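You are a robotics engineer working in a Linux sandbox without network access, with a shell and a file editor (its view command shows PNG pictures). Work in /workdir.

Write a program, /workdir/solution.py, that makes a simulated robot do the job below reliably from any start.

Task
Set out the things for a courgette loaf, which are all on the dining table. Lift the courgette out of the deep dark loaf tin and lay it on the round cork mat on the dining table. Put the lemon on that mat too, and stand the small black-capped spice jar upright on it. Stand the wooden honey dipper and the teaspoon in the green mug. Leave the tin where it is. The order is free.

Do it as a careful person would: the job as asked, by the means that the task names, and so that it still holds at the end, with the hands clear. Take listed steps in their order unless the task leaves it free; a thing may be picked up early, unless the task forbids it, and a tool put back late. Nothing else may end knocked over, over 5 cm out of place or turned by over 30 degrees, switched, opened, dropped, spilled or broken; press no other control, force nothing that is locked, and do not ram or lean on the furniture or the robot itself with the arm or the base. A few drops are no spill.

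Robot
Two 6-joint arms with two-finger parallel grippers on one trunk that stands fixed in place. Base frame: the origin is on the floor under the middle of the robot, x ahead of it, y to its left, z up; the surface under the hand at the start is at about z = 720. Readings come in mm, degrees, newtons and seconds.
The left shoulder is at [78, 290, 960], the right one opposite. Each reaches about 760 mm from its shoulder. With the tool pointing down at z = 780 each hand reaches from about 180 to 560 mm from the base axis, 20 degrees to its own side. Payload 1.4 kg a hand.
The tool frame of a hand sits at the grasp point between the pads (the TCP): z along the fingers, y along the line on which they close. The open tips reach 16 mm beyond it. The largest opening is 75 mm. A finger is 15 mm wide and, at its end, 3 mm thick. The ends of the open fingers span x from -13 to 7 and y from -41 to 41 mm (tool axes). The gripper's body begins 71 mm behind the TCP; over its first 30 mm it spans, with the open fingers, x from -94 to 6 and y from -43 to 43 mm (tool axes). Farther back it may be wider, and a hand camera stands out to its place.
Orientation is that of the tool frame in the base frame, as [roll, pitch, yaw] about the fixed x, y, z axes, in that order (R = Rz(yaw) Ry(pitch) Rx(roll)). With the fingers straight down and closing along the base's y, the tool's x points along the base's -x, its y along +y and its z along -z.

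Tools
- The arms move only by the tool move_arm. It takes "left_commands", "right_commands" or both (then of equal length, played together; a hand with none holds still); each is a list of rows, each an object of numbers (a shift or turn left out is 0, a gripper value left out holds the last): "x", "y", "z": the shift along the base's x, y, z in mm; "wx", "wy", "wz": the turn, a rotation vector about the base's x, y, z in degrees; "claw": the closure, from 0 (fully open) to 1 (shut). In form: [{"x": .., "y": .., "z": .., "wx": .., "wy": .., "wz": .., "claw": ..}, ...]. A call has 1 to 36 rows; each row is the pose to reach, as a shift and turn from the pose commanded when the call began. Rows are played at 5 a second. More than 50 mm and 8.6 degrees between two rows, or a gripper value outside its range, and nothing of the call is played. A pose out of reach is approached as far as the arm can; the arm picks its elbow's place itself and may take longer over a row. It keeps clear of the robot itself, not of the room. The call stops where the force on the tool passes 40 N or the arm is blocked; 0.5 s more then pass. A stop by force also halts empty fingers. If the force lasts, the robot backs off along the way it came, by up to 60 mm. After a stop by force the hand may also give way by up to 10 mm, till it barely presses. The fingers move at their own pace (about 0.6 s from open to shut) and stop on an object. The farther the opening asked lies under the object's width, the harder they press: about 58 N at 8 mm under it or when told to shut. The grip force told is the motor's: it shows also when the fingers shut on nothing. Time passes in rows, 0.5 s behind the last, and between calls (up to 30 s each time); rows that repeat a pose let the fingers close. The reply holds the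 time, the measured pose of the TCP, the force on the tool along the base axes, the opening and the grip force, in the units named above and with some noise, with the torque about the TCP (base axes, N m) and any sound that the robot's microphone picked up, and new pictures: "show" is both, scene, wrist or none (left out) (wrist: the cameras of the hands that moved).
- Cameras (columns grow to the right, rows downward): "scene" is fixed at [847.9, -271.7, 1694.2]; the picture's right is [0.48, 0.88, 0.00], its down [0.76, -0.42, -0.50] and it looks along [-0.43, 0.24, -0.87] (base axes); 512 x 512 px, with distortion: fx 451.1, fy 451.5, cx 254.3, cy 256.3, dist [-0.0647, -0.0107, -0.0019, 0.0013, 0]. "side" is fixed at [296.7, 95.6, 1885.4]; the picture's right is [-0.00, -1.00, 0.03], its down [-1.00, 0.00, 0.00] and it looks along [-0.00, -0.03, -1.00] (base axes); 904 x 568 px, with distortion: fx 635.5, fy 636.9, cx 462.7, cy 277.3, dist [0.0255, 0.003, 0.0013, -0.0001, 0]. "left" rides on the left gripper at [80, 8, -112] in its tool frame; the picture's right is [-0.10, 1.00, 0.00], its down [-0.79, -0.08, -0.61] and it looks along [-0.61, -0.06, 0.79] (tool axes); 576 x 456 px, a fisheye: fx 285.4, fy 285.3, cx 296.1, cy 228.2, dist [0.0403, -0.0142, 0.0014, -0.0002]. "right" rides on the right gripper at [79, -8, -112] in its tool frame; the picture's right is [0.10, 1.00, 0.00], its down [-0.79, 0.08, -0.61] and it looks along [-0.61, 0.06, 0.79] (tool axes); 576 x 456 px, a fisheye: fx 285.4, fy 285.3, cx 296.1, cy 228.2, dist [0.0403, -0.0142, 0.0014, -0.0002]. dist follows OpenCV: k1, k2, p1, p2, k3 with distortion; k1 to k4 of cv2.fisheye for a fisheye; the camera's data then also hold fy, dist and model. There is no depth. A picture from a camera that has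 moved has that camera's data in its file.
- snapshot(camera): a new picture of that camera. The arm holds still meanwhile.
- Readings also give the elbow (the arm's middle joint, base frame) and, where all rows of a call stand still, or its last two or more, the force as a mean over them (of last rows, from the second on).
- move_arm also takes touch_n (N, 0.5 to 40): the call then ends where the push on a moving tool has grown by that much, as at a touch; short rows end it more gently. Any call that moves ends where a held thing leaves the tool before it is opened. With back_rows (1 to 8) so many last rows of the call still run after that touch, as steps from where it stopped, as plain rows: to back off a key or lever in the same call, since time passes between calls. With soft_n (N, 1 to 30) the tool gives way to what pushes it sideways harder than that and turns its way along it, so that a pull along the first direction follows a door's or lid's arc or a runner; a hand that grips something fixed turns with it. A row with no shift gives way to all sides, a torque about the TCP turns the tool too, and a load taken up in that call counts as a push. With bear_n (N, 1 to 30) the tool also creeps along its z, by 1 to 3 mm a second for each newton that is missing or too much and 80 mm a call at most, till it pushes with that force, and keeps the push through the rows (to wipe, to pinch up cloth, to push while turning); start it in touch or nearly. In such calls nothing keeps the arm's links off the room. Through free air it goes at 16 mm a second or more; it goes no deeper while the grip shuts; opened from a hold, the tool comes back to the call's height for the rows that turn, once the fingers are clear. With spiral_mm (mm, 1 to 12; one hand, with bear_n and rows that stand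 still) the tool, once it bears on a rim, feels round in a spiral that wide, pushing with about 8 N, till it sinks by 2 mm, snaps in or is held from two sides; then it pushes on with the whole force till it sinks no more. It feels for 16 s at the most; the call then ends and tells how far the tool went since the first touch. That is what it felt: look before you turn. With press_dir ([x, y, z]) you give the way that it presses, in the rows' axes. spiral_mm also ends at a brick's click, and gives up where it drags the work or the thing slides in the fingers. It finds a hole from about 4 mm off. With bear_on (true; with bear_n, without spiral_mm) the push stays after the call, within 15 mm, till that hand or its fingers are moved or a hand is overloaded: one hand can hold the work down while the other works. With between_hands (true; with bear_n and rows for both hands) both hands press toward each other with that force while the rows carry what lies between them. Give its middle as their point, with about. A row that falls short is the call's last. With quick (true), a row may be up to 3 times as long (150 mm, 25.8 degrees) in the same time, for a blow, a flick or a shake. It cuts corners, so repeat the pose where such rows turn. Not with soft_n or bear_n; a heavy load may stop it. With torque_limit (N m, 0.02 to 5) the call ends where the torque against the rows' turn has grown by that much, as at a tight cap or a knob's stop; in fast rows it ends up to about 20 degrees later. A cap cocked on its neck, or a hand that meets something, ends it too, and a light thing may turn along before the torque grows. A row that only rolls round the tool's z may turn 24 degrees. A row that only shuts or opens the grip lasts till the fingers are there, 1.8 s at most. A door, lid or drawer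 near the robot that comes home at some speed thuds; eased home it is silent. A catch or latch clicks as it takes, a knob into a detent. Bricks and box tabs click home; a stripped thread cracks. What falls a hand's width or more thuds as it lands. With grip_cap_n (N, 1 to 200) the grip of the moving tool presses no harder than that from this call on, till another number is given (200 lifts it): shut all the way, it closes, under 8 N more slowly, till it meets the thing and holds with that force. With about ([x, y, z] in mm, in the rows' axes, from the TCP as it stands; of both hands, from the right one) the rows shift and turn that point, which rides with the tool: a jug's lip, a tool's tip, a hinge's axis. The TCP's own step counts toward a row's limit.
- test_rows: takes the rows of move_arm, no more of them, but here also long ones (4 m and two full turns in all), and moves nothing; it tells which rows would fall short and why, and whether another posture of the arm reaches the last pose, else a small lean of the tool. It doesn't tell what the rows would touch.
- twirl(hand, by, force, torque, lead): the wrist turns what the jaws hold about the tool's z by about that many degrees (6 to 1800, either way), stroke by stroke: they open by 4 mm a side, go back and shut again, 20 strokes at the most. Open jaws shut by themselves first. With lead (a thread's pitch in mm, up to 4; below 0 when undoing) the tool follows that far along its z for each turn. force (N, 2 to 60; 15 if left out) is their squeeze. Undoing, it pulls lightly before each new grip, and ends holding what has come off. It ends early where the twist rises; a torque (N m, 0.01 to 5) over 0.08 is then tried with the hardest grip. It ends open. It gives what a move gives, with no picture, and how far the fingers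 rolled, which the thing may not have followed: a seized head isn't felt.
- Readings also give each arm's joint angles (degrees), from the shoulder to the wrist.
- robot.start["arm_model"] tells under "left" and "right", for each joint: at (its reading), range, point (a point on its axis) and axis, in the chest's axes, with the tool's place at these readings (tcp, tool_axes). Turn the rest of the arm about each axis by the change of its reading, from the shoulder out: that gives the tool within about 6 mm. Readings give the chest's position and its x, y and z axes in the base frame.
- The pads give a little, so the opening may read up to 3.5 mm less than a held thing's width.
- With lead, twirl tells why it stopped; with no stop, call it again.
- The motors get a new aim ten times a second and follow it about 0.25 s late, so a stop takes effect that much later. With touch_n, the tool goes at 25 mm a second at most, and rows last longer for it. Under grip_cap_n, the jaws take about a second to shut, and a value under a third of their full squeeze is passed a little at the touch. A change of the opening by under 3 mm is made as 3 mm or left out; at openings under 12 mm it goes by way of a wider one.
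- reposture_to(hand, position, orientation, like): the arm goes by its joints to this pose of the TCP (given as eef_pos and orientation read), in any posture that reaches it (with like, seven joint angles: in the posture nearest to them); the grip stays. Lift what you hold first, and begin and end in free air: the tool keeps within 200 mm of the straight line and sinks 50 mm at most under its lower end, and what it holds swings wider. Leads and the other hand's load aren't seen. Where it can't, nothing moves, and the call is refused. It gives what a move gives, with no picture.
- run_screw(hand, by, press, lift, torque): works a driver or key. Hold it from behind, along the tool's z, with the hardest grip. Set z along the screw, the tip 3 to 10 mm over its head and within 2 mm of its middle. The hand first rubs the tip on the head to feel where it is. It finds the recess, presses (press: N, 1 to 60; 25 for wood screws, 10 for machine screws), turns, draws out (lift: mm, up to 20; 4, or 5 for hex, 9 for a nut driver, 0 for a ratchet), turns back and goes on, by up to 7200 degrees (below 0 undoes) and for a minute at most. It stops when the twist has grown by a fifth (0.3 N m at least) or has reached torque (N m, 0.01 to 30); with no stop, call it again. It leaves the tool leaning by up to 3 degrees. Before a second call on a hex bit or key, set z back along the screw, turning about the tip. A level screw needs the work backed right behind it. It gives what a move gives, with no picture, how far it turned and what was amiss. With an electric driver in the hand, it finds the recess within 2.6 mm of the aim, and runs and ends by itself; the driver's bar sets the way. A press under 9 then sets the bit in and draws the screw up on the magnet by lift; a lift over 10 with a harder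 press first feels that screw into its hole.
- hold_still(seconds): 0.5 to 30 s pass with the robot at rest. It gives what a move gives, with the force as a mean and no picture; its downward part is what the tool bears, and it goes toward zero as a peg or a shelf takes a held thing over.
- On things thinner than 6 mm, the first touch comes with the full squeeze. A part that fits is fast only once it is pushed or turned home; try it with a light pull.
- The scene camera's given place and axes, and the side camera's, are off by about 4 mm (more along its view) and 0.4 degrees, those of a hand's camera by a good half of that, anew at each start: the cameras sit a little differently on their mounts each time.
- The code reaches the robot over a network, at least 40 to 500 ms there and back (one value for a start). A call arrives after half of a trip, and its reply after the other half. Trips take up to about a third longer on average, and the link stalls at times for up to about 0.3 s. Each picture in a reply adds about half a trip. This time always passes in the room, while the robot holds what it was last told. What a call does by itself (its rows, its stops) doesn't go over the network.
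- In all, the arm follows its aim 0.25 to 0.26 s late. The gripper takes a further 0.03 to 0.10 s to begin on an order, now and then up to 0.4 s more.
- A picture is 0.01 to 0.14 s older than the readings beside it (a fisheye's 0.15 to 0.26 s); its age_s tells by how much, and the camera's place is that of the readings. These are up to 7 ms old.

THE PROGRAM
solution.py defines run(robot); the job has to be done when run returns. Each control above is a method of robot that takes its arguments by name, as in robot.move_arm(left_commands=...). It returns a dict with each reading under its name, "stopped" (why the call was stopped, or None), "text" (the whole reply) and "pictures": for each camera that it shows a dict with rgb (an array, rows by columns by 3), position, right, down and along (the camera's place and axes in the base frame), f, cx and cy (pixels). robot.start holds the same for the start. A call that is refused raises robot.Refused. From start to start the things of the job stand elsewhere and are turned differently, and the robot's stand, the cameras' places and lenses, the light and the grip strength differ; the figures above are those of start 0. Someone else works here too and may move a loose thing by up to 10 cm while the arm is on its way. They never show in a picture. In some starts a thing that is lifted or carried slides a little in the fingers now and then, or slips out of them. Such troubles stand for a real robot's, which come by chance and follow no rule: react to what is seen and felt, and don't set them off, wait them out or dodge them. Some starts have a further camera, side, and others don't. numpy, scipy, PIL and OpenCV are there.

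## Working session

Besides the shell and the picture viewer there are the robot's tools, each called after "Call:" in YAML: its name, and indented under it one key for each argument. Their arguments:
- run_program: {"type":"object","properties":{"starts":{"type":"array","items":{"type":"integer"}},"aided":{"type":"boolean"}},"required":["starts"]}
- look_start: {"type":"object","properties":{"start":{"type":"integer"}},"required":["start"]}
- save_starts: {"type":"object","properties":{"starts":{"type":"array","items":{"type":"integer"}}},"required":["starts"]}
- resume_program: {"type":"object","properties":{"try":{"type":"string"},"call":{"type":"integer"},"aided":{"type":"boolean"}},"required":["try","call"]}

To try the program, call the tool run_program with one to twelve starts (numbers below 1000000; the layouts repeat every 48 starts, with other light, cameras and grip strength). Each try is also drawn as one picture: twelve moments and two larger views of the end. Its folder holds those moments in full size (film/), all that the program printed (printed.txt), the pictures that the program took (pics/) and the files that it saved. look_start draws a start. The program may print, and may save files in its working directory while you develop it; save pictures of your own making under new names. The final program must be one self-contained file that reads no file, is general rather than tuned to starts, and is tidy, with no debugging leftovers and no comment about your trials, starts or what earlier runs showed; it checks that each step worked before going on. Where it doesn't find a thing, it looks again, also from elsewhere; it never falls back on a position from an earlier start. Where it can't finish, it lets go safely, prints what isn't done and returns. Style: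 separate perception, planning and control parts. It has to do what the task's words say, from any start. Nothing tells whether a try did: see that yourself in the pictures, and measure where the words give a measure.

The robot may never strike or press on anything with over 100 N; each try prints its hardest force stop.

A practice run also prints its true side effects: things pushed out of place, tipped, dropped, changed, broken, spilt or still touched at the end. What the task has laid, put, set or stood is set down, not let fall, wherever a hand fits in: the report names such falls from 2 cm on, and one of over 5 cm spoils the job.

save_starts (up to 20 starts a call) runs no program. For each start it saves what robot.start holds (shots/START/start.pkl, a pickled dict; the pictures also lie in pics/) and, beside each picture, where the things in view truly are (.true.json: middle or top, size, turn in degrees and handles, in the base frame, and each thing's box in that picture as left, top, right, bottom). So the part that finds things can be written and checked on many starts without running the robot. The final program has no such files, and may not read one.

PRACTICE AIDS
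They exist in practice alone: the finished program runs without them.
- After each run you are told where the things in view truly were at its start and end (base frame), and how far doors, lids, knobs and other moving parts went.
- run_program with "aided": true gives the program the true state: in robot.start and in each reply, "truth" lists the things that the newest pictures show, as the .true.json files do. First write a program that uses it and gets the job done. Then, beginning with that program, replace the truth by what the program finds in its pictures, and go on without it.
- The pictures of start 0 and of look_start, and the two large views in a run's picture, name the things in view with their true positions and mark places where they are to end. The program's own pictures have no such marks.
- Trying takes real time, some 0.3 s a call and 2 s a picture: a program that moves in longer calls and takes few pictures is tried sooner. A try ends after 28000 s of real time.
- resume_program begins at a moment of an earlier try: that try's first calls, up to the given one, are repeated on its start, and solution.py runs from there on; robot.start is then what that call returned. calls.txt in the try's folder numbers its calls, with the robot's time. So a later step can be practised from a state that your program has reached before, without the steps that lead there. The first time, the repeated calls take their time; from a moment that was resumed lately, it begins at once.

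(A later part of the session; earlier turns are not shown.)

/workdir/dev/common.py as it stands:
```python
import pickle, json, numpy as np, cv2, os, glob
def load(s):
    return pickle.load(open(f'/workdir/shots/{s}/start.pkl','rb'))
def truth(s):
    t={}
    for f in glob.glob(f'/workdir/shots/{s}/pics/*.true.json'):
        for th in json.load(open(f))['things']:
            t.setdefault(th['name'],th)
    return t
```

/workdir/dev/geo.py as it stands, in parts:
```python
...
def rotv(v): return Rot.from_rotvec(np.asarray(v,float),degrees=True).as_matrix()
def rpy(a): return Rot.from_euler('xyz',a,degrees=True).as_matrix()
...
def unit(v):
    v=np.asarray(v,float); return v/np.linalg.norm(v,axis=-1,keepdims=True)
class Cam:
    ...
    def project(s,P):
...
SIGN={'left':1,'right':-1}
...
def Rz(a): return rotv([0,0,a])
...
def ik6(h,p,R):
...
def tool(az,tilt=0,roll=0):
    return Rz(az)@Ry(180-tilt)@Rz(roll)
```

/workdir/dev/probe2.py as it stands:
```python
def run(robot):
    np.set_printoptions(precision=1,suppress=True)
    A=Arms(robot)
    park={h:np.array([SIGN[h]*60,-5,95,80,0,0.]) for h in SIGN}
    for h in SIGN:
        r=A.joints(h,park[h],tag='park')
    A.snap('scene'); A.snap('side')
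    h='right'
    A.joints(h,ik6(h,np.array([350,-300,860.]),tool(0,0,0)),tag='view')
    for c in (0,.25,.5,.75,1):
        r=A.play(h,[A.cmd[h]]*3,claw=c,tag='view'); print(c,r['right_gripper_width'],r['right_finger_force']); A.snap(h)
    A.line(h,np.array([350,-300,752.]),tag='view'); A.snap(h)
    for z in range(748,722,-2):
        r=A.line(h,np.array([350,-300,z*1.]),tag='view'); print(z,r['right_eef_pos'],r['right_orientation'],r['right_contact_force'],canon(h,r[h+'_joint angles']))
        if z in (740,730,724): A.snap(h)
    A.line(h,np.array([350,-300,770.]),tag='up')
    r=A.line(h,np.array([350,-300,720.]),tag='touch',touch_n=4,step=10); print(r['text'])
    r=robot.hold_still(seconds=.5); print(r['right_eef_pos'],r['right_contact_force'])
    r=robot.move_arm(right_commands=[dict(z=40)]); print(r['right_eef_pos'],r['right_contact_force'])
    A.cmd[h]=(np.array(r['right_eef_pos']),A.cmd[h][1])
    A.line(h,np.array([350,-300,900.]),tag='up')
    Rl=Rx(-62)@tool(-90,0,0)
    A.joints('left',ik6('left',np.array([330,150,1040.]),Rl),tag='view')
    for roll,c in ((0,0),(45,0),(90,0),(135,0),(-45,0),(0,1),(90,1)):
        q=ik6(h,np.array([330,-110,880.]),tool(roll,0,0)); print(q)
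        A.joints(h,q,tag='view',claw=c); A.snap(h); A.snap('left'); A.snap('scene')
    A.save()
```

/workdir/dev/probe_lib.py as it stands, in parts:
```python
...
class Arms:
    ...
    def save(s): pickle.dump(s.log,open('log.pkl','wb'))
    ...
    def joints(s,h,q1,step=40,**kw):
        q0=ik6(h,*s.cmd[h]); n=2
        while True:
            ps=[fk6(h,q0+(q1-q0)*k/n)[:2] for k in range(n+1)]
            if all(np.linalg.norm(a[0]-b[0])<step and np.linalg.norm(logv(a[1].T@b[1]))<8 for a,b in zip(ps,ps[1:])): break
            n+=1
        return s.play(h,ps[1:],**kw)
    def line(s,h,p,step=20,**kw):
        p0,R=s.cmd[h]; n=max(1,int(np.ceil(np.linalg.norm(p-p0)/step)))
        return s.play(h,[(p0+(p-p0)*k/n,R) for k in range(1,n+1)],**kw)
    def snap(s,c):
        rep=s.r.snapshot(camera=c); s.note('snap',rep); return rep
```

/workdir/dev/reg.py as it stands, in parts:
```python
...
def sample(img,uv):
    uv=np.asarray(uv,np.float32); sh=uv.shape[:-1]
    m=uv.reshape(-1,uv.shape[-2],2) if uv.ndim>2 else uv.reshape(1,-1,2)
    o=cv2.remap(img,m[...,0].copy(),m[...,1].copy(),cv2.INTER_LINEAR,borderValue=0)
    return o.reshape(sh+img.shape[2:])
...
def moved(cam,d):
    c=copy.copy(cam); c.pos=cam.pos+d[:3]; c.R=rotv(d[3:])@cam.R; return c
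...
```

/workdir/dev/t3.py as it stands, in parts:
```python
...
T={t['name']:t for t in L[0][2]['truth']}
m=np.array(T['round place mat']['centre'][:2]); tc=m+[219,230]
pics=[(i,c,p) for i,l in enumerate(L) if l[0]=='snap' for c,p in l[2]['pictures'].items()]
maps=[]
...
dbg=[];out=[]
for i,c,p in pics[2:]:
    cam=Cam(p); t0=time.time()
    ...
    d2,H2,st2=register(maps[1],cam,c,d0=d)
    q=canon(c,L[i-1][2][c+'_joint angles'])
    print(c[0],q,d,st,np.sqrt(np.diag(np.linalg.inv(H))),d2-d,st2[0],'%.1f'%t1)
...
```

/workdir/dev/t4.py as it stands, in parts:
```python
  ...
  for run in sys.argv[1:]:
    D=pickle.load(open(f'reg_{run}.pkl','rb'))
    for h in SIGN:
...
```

View /workdir/dev/a.png

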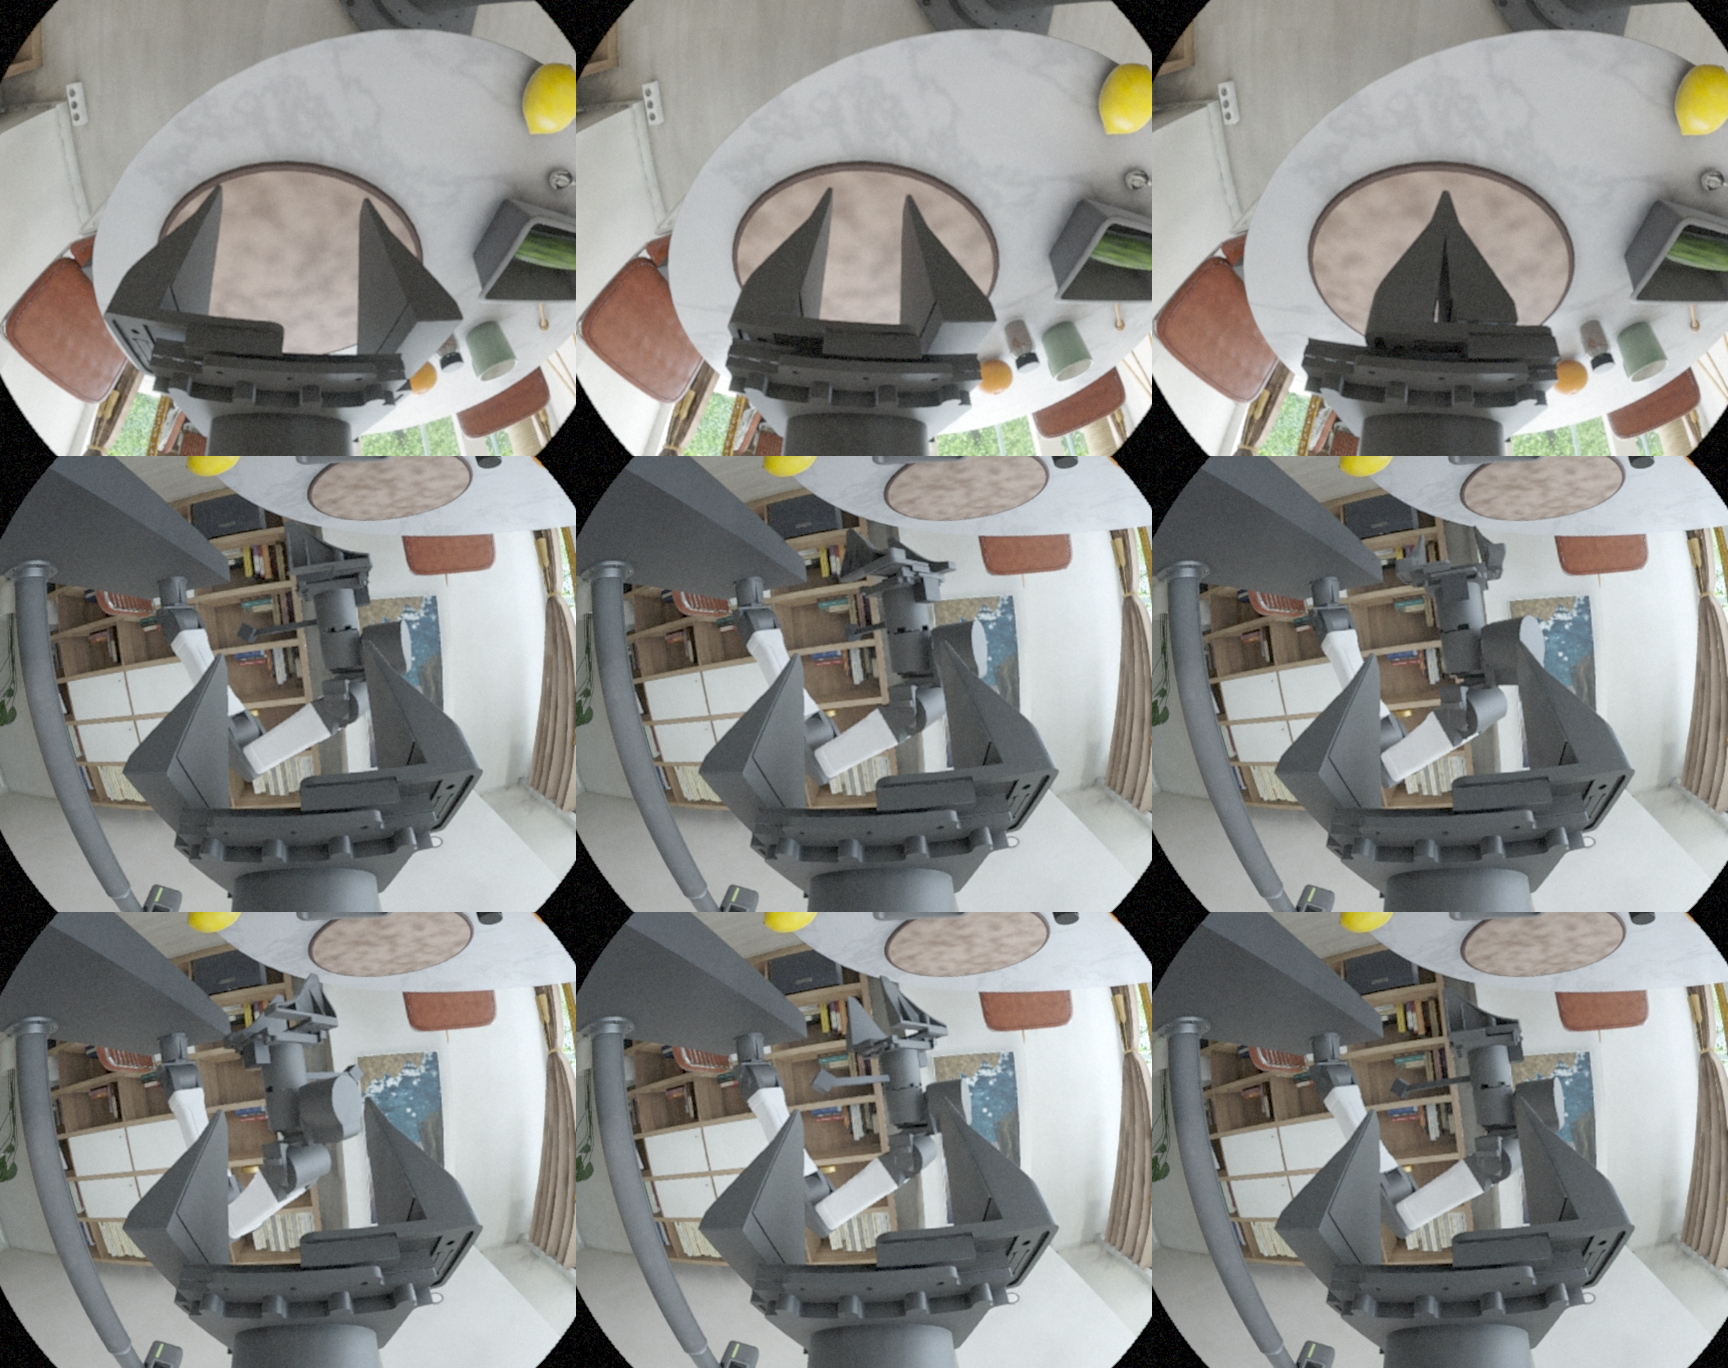

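```bash
cd /workdir/dev; sed -i "s/q=canon(c,L\[i-1\]\[2\]\[c+'_joint angles'\])/i=max(j for j in range(i) if L[j][0]!='snap')+1; q=canon(c,L[i-1][2][c+'_joint angles'])/" t3.py; python3 t3.py 005_start1 >/dev/null; cat > t5.py <<'EOF'
from common import *; from reg import *
np.set_printoptions(precision=1,suppress=True)
L=pickle.load(open('../runs/005_start1/log.pkl','rb'))
D=pickle.load(open('reg_005_start1.pkl','rb'))
pics=[(i,c,p) for i,l in enumerate(L) if l[0]=='snap' for c,p in l[2]['pictures'].items()][2:]
print(len(pics),len(D))
EOF
sed -i "s/^for i,c,p in pics\[2:\]:/for i,c,p in [x for x in pics[2:] if x[1] in SIGN]:/" t3.py; python3 t3.py 005_start1 | tail -14| cut -c1-110
cat > t5.py <<'EOF'
from common import *; from reg import *
np.set_printoptions(precision=1,suppress=True)
L=pickle.load(open('../runs/005_start1/log.pkl','rb'))
D=pickle.load(open('reg_005_start1.pkl','rb'))
pics=[(i,c,p) for i,l in enumerate(L) if l[0]=='snap' for c,p in l[2]['pictures'].items() if c in SIGN]
out=[]
for k,ax in ((9,0),(13,1),(19,0)):
    o=D[k]; cr=Cam(pics[k][2]); d=o['d']
    p=np.array(o['rep']['right_eef_pos']);R=rpy(o['rep']['right_orientation'])
    p=cr.pos+d[:3]+rotv(d[3:])@(p-cr.pos);R=rotv(d[3:])@R
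    cl=moved(Cam(pics[k+1][2]),D[k+1]['d'])
    a=np.arange(-130,130,.5);b=np.arange(-260,40,.5);A,B=np.meshgrid(a,b)
    Q=np.stack([A,0*A,B],-1) if ax==0 else np.stack([0*A-30,A,B],-1)
    print(R.T@(cl.pos-p))
    im=sample(cl.rgb,cl.project(p+Q@R.T))[:,:,::-1]; im=(255*(im/255.)**.6).astype(np.uint8).copy()
    for v in range(-120,130,20): cv2.line(im,(2*(v+130),0),(2*(v+130),600),(0,255,255) if v==0 else (0,120,0),1); cv2.putText(im,str(v),(2*(v+130)-12,595),0,.35,(0,0,255))
    for v in range(-260,40,20): cv2.line(im,(0,2*(v+260)),(520,2*(v+260)),(0,255,255) if v==0 else (0,120,0),1); cv2.putText(im,str(v),(0,2*(v+260)),0,.35,(0,0,255))
    out.append(im)
cv2.imwrite('a.png',np.hstack(out))
EOF
python3 t5.py
```

```text
r [30.6 24.3 97.  58.7 -0.7 30.4] [ 8.3 -3.4  2.8 -3.3  1.   3.3] (112, 188, 140, 148) [0.3 0.3 0.4 0.  0.1 0.
l [ -4.9  -3.4 105.6  67.6  60.6  78.7] [ 3.6  0.3  1.8 -0.6 -1.9 -0.2] (39, 43, 101, 105) [2.5 1.8 1.7 0.1 0.
r [35.7 25.5 95.3 59.1 -0.1 -8.8] [11.3 -2.8  4.7 -3.4  0.6  3.1] (120, 200, 65, 72) [0.3 0.7 0.4 0.1 0.1 0.1]
l [ -4.9  -3.5 105.8  67.6  60.6  78.9] [ 2.4 -0.2  1.9 -0.6 -1.9 -0.1] (35, 42, 100, 103) [2.8 1.8 1.7 0.1 0.
r [ 40.3  23.4  99.3  58.1  -0.2 -49.2] [13.8 -1.4  5.4 -3.2  0.7  3.1] (91, 164, 60, 63) [0.6 0.4 0.3 0.1 0.1
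l [ -4.9  -3.5 105.8  67.6  60.6  78.9] [ 2.9  0.2  2.1 -0.6 -1.8 -0.2] (38, 42, 101, 106) [2.6 1.7 1.7 0.1 0.
r [ 42.2  16.8 108.5  55.3  -0.2 -92.2] [11.6  3.4  2.3 -3.6  0.6  3.3] (73, 138, 35, 46) [1.  0.5 0.4 0.1 0.2
l [ -4.9  -3.5 105.8  67.6  60.6  78.9] [ 3.   0.5  2.2 -0.6 -1.8 -0.2] (37, 42, 99, 102) [2.6 1.8 1.7 0.1 0.1
r [ 27.6  18.7 105.1  56.1   0.   72.1] [ 2.7 -1.  -3.4 -3.5  1.1  3.5] (70, 166, 65, 70) [0.3 0.8 0.7 0.2 0.1
l [ -4.9  -3.5 105.9  67.6  60.6  78.9] [ 3.2  0.2  2.  -0.6 -1.8 -0.2] (37, 42, 98, 103) [2.6 1.9 1.7 0.1 0.1
r [30.7 24.1 97.4 58.2  0.  31.1] [ 8.4 -3.2  2.8 -3.4  1.   3.1] (104, 188, 129, 146) [0.3 0.4 0.4 0.  0.1 0.
l [ -4.9  -3.5 105.9  67.6  60.6  78.9] [ 3.5 -0.2  2.5 -0.6 -1.8 -0.2] (37, 42, 99, 103) [2.6 1.8 1.7 0.1 0.1
r [ 40.4  23.4  99.3  57.8  -0.2 -49.3] [13.2 -0.4  5.2 -3.4  0.5  3. ] (91, 167, 52, 60) [0.8 0.6 0.4 0.1 0.1
l [ -4.9  -3.5 105.9  67.6  60.6  78.9] [ 2.8 -0.1  1.9 -0.6 -1.8 -0.2] (39, 42, 98, 103) [2.5 1.8 1.7 0.1 0.1
[ -23.3  398.8 -158.3]
[-399.6  -13.1 -167.8]
[ -18.5  398.  -161.7]Traceback (most recent call last):
  File "/workdir/dev/t3.py", line 21, in <module>
    d,H,st=register(maps[0],cam,c,dbg); t1=time.time()-t0
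           ~~~~~~~~^^^^^^^^^^^^^^^^^^^
  File "/workdir/dev/reg.py", line 76, in register
    om=marble_mask(cam.rgb,wide&~hm)
                           ~~~~^~~~
ValueError: operands could not be broadcast together with shapes (512,512) (456,576) 
```

View /workdir/dev/a.png

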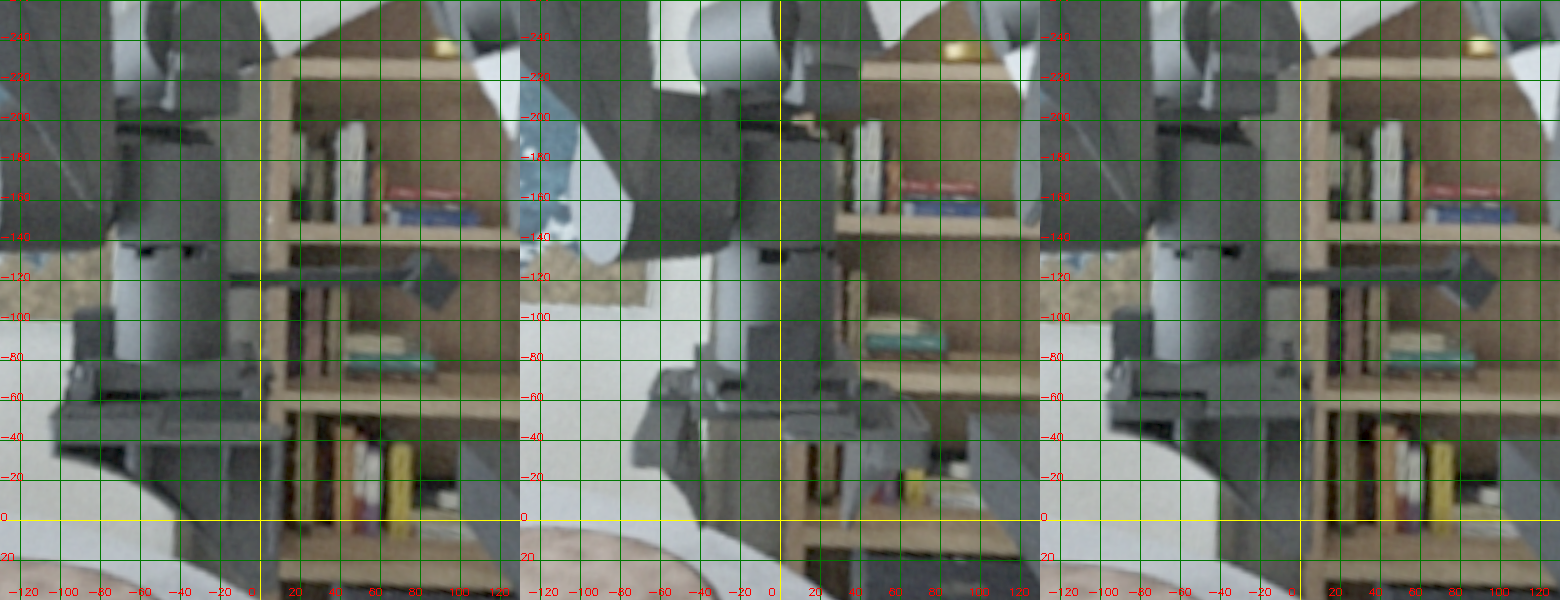

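```bash
cd /workdir/dev; cat > t6.py <<'EOF'
from common import *; from reg import *
np.set_printoptions(precision=1,suppress=True)
L=pickle.load(open('../runs/005_start1/log.pkl','rb'))
pics=[(i,c,p) for i,l in enumerate(L) if l[0]=='snap' for c,p in l[2]['pictures'].items() if c in SIGN]
out=[]
# rectify onto the plane x=6 of the tool (the fingers' straight face)
for k in (0,2,4):
    i,_,p=pics[k]; cam=Cam(p); rep=L[i-1][2]; P=np.array(rep['right_eef_pos']);R=rpy(rep['right_orientation'])
    a=np.arange(-80,80,.25);b=np.arange(-90,30,.25);A,B=np.meshgrid(a,b)
    Q=np.stack([0*A+6+1.3,A-1.3,B],-1)
    im=sample(cam.rgb,cam.project(P+Q@R.T))[:,:,::-1]; im=(255*(im/255.)**.5).astype(np.uint8).copy()
    for v in range(-80,80,10): cv2.line(im,(4*(v+80),0),(4*(v+80),600),(0,255,255) if v==0 else (0,120,0),1); cv2.putText(im,str(v),(4*(v+80)-12,475),0,.35,(0,0,255))
    for v in range(-90,30,10): cv2.line(im,(0,4*(v+90)),(640,4*(v+90)),(0,255,255) if v==0 else (0,120,0),1); cv2.putText(im,str(v),(0,4*(v+90)),0,.35,(0,0,255))
    out.append(im)
o2=[]
i,_,p=pics[0]; cam=Cam(p); rep=L[i-1][2]; P=np.array(rep['right_eef_pos']);R=rpy(rep['right_orientation'])
for y in (-37.5,37.5,None):
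    a=np.arange(-120,40,.25);b=np.arange(-90,30,.25);A,B=np.meshgrid(a,b)
    Q=np.stack([A+1.3,0*A+(y or 0)-1.3,B],-1)
    im=sample(cam.rgb,cam.project(P+Q@R.T))[:,:,::-1]; im=(255*(im/255.)**.5).astype(np.uint8).copy()
    for v in range(-120,40,10): cv2.line(im,(4*(v+120),0),(4*(v+120),600),(0,255,255) if v==0 else (0,120,0),1); cv2.putText(im,str(v),(4*(v+120)-12,475),0,.35,(0,0,255))
    for v in range(-90,30,10): cv2.line(im,(0,4*(v+90)),(640,4*(v+90)),(0,255,255) if v==0 else (0,120,0),1); cv2.putText(im,str(v),(0,4*(v+90)),0,.35,(0,0,255))
    o2.append(im)
cv2.imwrite('a.png',np.vstack([np.hstack([out[0],out[2]]),np.hstack(o2[:2])]))
EOF
python3 t6.py
```

```text
(no output)
```

View /workdir/dev/a.png

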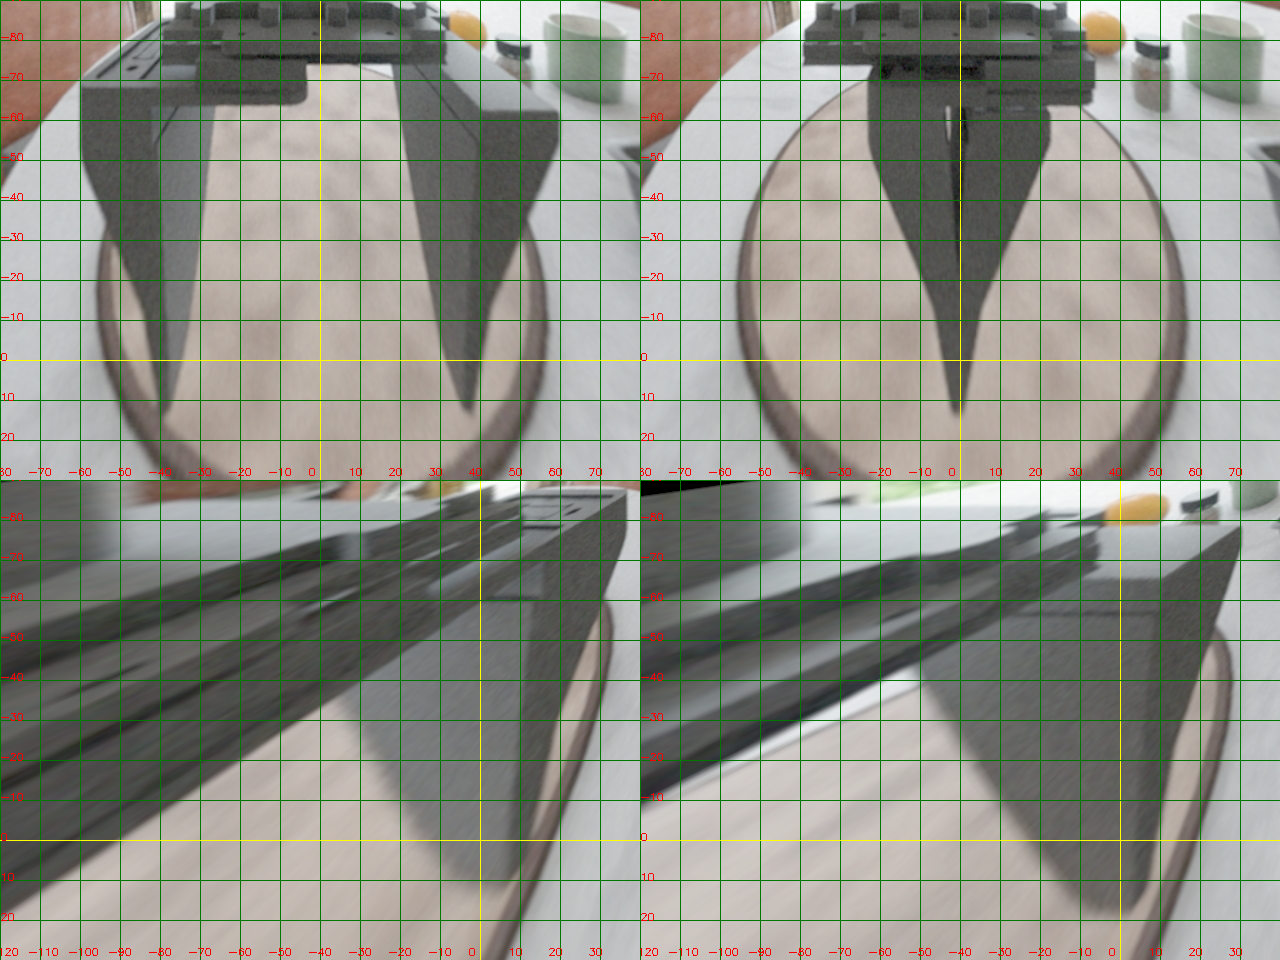

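```bash
cd /workdir/dev; cat > probe3.py <<'EOF'
def run(robot):
    np.set_printoptions(precision=1,suppress=True)
    A=Arms(robot)
    park={h:np.array([SIGN[h]*60,-5,95,80,0,0.]) for h in SIGN}
    for h in SIGN:
        r=A.joints(h,park[h],tag='park')
    A.snap('scene'); A.snap('side')
    h='left'
    for p,R in VIEWS:
        q=ik6(h,np.array(p,float),R); q0=ik6(h,*A.cmd[h])
        A.line(h,A.cmd[h][0]*[1,1,0]+[0,0,max(880,A.cmd[h][0][2])],tag='up')
        A.joints(h,ik6(h,np.array([p[0],p[1],max(880.,p[2])]),R),tag='move')
        A.line(h,np.array(p,float),tag='view'); A.snap(h)
    A.save()
VIEWS=[((440,330,800),tool(0,0,0)),((440,330,770),tool(-90,30,0)),((560,250,850),tool(0,25,0)),((520,210,860),tool(-20,50,0)),((520,110,850),tool(-30,35,0)),
 ((450,170,860),tool(0,0,0)),((370,50,860),tool(-90,0,0)),((240,160,790),tool(-90,-20,0)),((260,150,820),tool(0,0,0)),((250,40,800),tool(-90,0,0))]
EOF
cat geo.py probe_lib.py probe3.py > ../solution.py; python3 -c "
from geo import *
exec(open('probe3.py').read())
np.set_printoptions(precision=1,suppress=True)
for p,R in VIEWS: print(ik6('left',np.array(p,float),R),ik6('left',np.array([p[0],p[1],880.]),R) is not None)"; grep -A9 '^9 ' all.txt
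```

```text
[ 4.  42.9 87.5 49.6  0.   4. ] True
[ 11.2  40.9  99.4  46.1  29.4 102.8] True
[-6.1 42.5 77.  35.7 -2.6 -5.5] True
[ -8.7  21.6 120.6 -11.6   8.6   7.3] True
[-21.4  34.1  94.6  16.6   4.9   7. ] True
[-16.7  44.6  70.1  65.3  -0.  -16.7] True
[-43.5  38.4  80.7  60.9   0.   46.5] True
[-52.9  29.6 122.1  44.5 -11.9  35.4] True
[-31.6  14.8 126.9  38.3  -0.  -31.6] True
[-58.   30.4 109.1  40.5   0.   32. ] True
9 ['scene', 'right', 'left', 'side'] [281.8, 177.2, 999.0] [270.3, -30.3, 999.7] [-0.2, -0.0, 959.9]
     courgette [370.0, 160.0, 747.0] [209.0, 47.0, 46.0] -90.0 0 [724.0, 770.0] 
     honey dipper [412.0, 414.0, 732.0] [140.0, 24.0, 24.0] 31.0 0 [720.0, 744.0] 
     jar of cinnamon [488.0, 46.0, 762.0] [44.0, 44.0, 85.0] 78.0 0 [720.0, 805.0] 
     lemon [208.0, -3.0, 748.0] [84.0, 58.0, 57.0] -50.0 0 [720.0, 777.0] 
     loaf tin [370.0, 160.0, 755.0] [250.0, 130.0, 70.0] -90.0 0 [720.0, 790.0] 
     round place mat [510.0, -180.0, 723.0] [360.0, 360.0, 6.0] -90.0 0 [720.0, 726.0] 
     stoneware mug [564.0, 322.0, 764.0] [115.0, 76.0, 88.0] 79.0 0 [720.0, 808.0] [[573.0, 372.0, 770.0]]
     teaspoon [238.0, 156.0, 727.0] [140.0, 29.0, 14.0] -94.0 0 [720.0, 734.0] [[239.0, 175.0, 727.0]]
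10 ['scene', 'right', 'left', 'side'] [263.3, 76.1, 1001.6] [306.3, -129.5, 999.2] [-0.1, -0.1, 960.0]
```

Call:
run_program:
  starts: [10]
  aided: true

```text
start 10: the program ran to its end; ended at 55 s after 44 calls; force stops 0; side effects: loaf tin is still touched; picture: runs/006_start10/film.png
truly, at the start (base frame, mm): courgette middle [370.0, 60.0, 747.0], turned -90.0 degrees; round place mat middle [510.0, -280.0, 723.0], turned -90.0 degrees; lemon middle [241.0, -97.0, 748.0], turned -120.0 degrees; jar of cinnamon middle [522.0, -61.0, 762.0], turned 180.0 degrees; honey dipper middle [369.0, 287.0, 732.0], turned 56.0 degrees; stoneware mug middle [604.0, 142.0, 764.0], turned 75.0 degrees; teaspoon middle [212.0, 58.0, 727.0], turned -72.0 degrees; loaf tin middle [370.0, 60.0, 755.0], turned -90.0 degrees
truly, at the end (base frame, mm): courgette middle [370.0, 60.0, 747.0], turned -90.0 degrees; round place mat middle [510.0, -280.0, 723.0], turned -90.0 degrees; lemon middle [241.0, -97.0, 748.0], turned -120.0 degrees; jar of cinnamon middle [522.0, -61.0, 762.0], turned 180.0 degrees; honey dipper middle [369.0, 287.0, 732.0], turned 56.0 degrees; stoneware mug middle [604.0, 142.0, 764.0], turned 75.0 degrees; teaspoon middle [212.0, 58.0, 727.0], turned -72.0 degrees; loaf tin middle [370.0, 60.0, 755.0], turned -90.0 degrees; orange middle [700.0, 0.0, 755.0], turned -90.0 degrees
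```

```bash
cd /workdir/dev; R=$(ls -d ../runs/*_start10 | tail -1 | xargs basename); python3 t3.py $R | cut -c1-110; cat > t7.py <<'EOF'
from common import *; from reg import *
import sys
run=sys.argv[1]
L=pickle.load(open(f'../runs/{run}/log.pkl','rb'))
pics=[(i,c,p) for i,l in enumerate(L) if l[0]=='snap' for c,p in l[2]['pictures'].items() if c in SIGN]
ims=[p['rgb'][:,:,::-1] for i,c,p in pics][:10]; ims=ims[:1]+ims[2:]
cv2.imwrite('a.png',np.vstack([np.hstack(ims[i*3:i*3+3]) for i in range(3)]))
EOF
python3 t7.py $R
```

```text
scene [-12.8  -3.6  -4.7   0.1  -0.2   0.7]
side [-1.7 -6.8 -1.8  0.   0.   0.3]
l [ 4.1 42.1 87.4 49.7 -0.1  3.8] [ 6.6 -7.8 11.4  0.9  5.8  0.1] (85, 181, 42, 49) [0.4 0.4 0.3 0.1 0.1 0.1] 
l [ 11.2  40.5  98.7  46.5  29.1 102.5] [  3.8 -10.5  -2.9   0.    6.1  -0.1] (102, 201, 59, 99) [0.2 0.2 0.2 
l [-5.9 41.5 77.  35.8 -2.2 -5.1] [-0.4 -2.4  4.   1.6  6.3  0.7] (131, 228, 67, 67) [0.2 0.3 0.3 0.  0.1 0. ]
l [ -8.6  21.  119.6 -10.8   8.5   7. ] [-1.7 -1.2 -4.4  1.7  6.5  1.2] (74, 160, 120, 131) [0.2 0.3 0.3 0.  0
l [-21.2  33.3  94.4  17.    5.2   6.9] [0.9 2.8 1.3 3.4 5.6 0.8] (70, 199, 111, 117) [0.3 0.3 0.3 0.  0.  0.1
l [-16.7  43.9  69.6  65.8   0.1 -16.4] [ 6.1 -2.4  9.9  3.1  5.3 -0.1] (108, 198, 72, 75) [0.4 0.4 0.3 0.  0.
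l [-43.4  37.9  80.6  61.2   0.1  46.2] [11.9  4.   6.6  5.4  3.3  0.2] (52, 138, 64, 65) [0.8 0.6 0.4 0.1 0.1
l [-52.7  29.1 121.6  45.  -11.4  35.5] [22.2  0.  11.3  5.6  2.7 -0.3] (40, 119, 15, 18) [1.4 0.8 1.1 0.2 0.3
l [-31.8  14.4 126.2  38.9  -0.3 -31.4] [11.3  2.8  7.2  4.5  4.2 -0.1] (37, 83, 114, 124) [0.3 0.6 0.4 0.  0.
l [-57.9  29.4 108.8  41.   -0.1  31.5] [10.8 -3.6  3.2  5.9  1.8  1.3] (11, 80, 56, 66) [1.4 1.6 0.8 0.1 0.2 Traceback (most recent call last):
  File "/workdir/dev/t3.py", line 28, in <module>
    cv2.imwrite('a.png',np.vstack([np.hstack(ims[i*3:i*3+3]) for i in range(3)]))
                                   ~~~~~~~~~^^^^^^^^^^^^^^^^
    return _nx.concatenate(arrs, 1, dtype=dtype, casting=casting)
           ~~~~~~~~~~~~~~~^^^^^^^^^^^^^^^^^^^^^^^^^^^^^^^^^^^^^^^
ValueError: need at least one array to concatenate
```

View /workdir/dev/a.png

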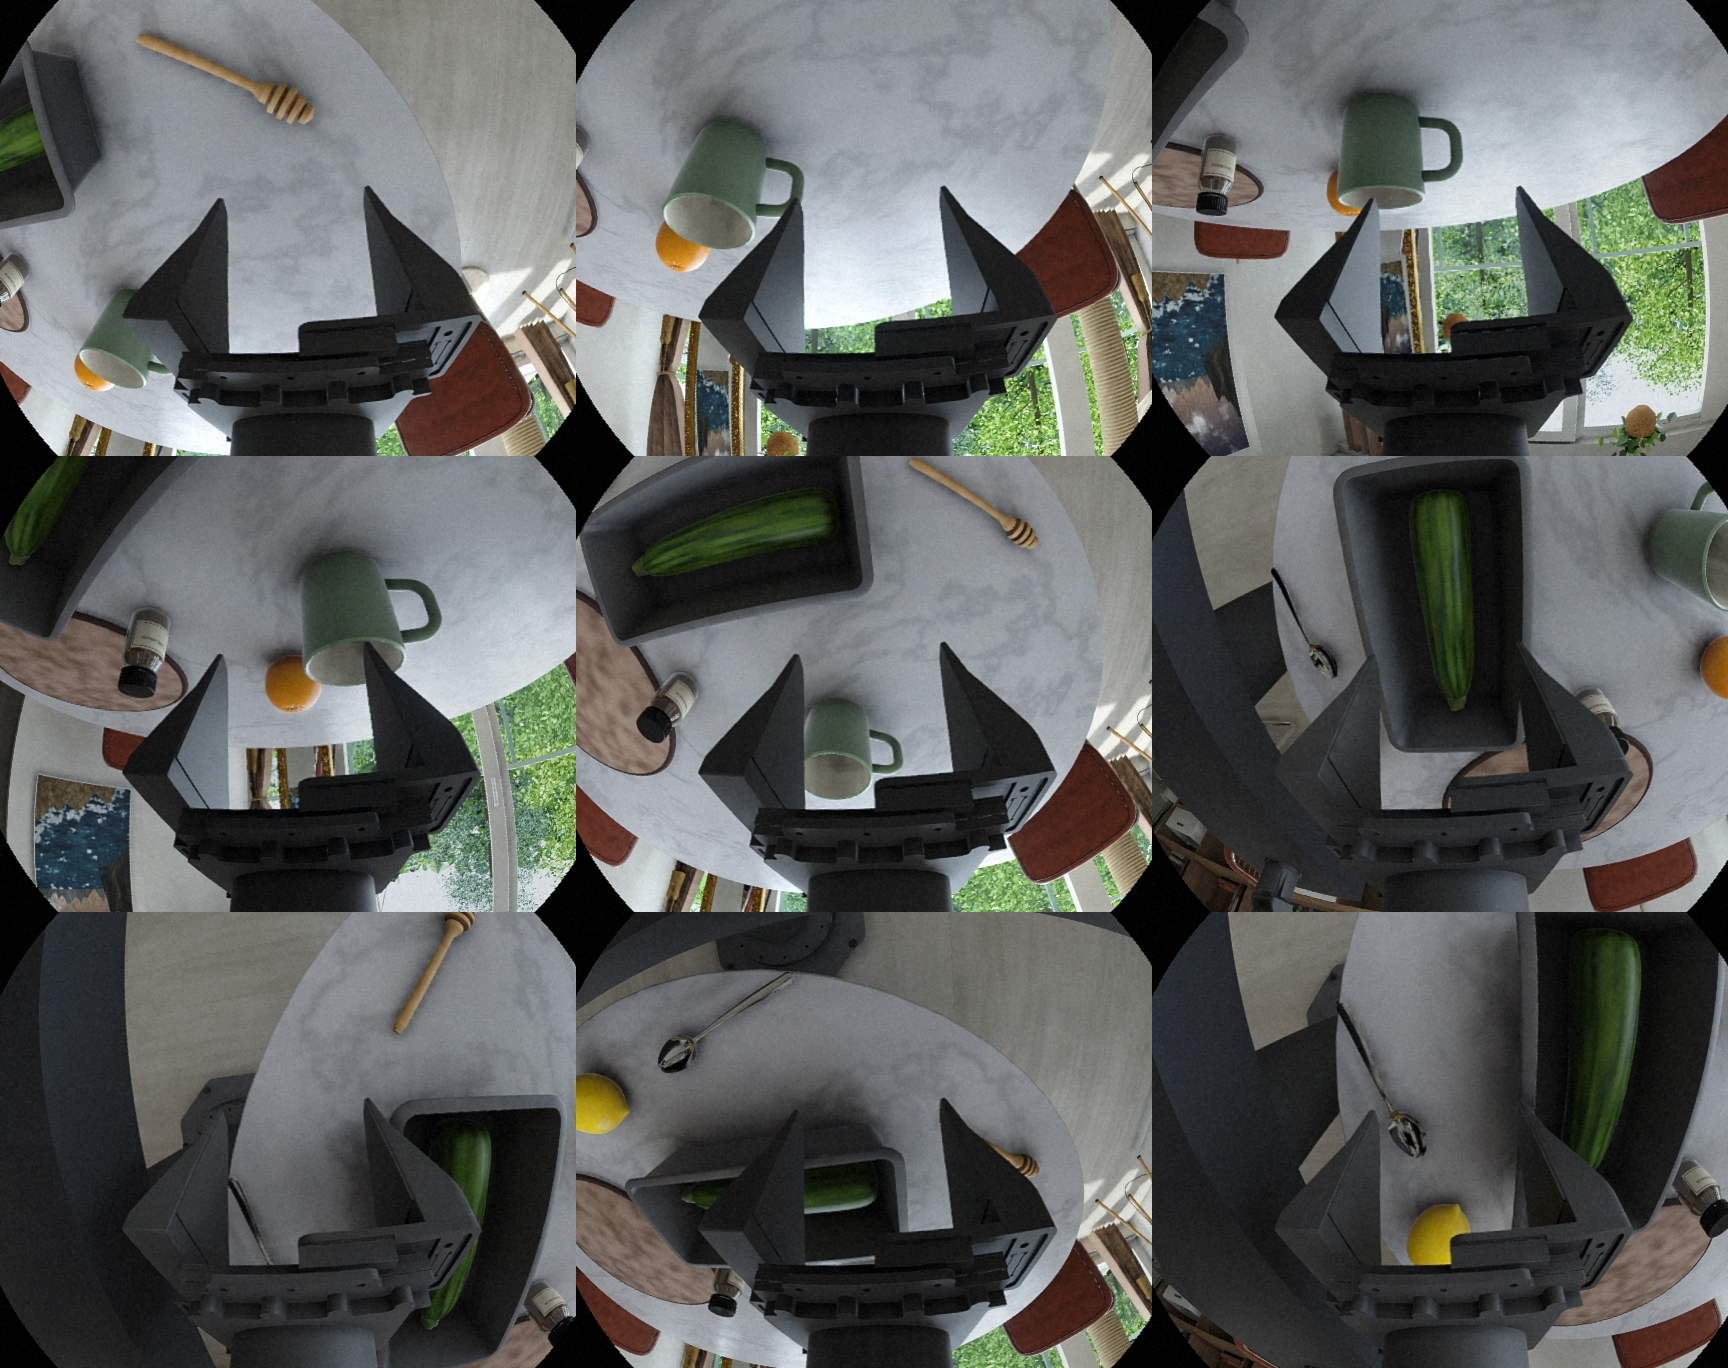

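```bash
cd /workdir/dev; cat > t8.py <<'EOF'
from common import *; from reg import *
run='006_start10'
L=pickle.load(open(f'../runs/{run}/log.pkl','rb')); D=pickle.load(open(f'reg_{run}.pkl','rb'))
pics=[(i,c,p) for i,l in enumerate(L) if l[0]=='snap' for c,p in l[2]['pictures'].items() if c in SIGN]
cams=[moved(Cam(p[2]),o['d']) for p,o in zip(pics,D)]
def view(cam,c,u,v,ur,vr,sc,g=.7):
    a=np.arange(*ur,1/sc);b=np.arange(vr[1],vr[0],-1/sc);A,B=np.meshgrid(a,b)
    im=sample(cam.rgb,cam.project(np.array(c)+A[...,None]*u+B[...,None]*v))[:,:,::-1]; im=(255*(im/255.)**g).astype(np.uint8).copy()
    o=im.copy()
    for x in range(ur[0],ur[1],10):
        cv2.line(o,(int((x-ur[0])*sc),0),(int((x-ur[0])*sc),2000),(0,255,255) if x==0 else (0,120,0),1)
    for y in range(vr[0],vr[1],10):
        cv2.line(o,(0,int((vr[1]-y)*sc)),(2000,int((vr[1]-y)*sc)),(0,255,255) if y==0 else (0,120,0),1)
    o=cv2.addWeighted(im,.6,o,.4,0)
    for x in range(ur[0],ur[1],20): cv2.putText(o,str(x),(int((x-ur[0])*sc)-10,o.shape[0]-3),0,.35,(0,0,255))
    for y in range(vr[0],vr[1],20): cv2.putText(o,str(y),(0,int((vr[1]-y)*sc)+3),0,.35,(0,0,255))
    return o
def hz(a): return Rz(a)[:,0],Rz(a)[:,1]
Z=np.array([0,0,1.])
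def side(cam,c): d=np.array(c)-cam.pos; return unit(np.cross(d,Z))
r1=[view(cams[0],(369,287,729),*hz(56),(-80,80),(-30,30),4),view(cams[9],(212,58,726),*hz(-72),(-80,80),(-30,30),4),view(cams[8],(212,58,726),*hz(-72),(-80,80),(-30,30),4)]
mc=np.array([604,142,720.])-19*Rz(75)[:,0]
r2=[view(cams[6],(370,60,790),*hz(-90),(-140,140),(-80,80),2.5,.5),view(cams[6],(370,60,747),*hz(-90),(-120,120),(-80,80),2.5,.5),view(cams[6],(370,60,724),*hz(-90),(-120,120),(-80,80),2.5,.4)]
r3=[view(cams[3],mc,side(cams[3],mc),Z,(-80,60),(-10,110),4),view(cams[5],mc+[0,0,88],*hz(75),(-60,80),(-60,60),4),view(cams[4],(522,-61,720),side(cams[4],(522,-61,720)),Z,(-40,40),(-10,110),4),view(cams[8],(241,-97,748),*hz(-120),(-60,60),(-60,60),4)]
rows=[np.hstack(r) for r in (r1,r2,r3)]; W=max(r.shape[1] for r in rows)
cv2.imwrite('a.png',np.vstack([np.pad(r,((0,0),(0,W-r.shape[1]),(0,0))) for r in rows]))
print([c.pos.round() for c in cams])
EOF
python3 t8.py
```

```text
[array([368., 332., 927.]), array([454., 447., 829.]), array([441., 258., 927.]), array([396., 264., 873.]), array([414., 187., 902.]), array([377., 177., 987.]), array([389., 135., 981.]), array([272., 197., 935.]), array([194., 161., 942.]), array([269., 116., 921.])]
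```

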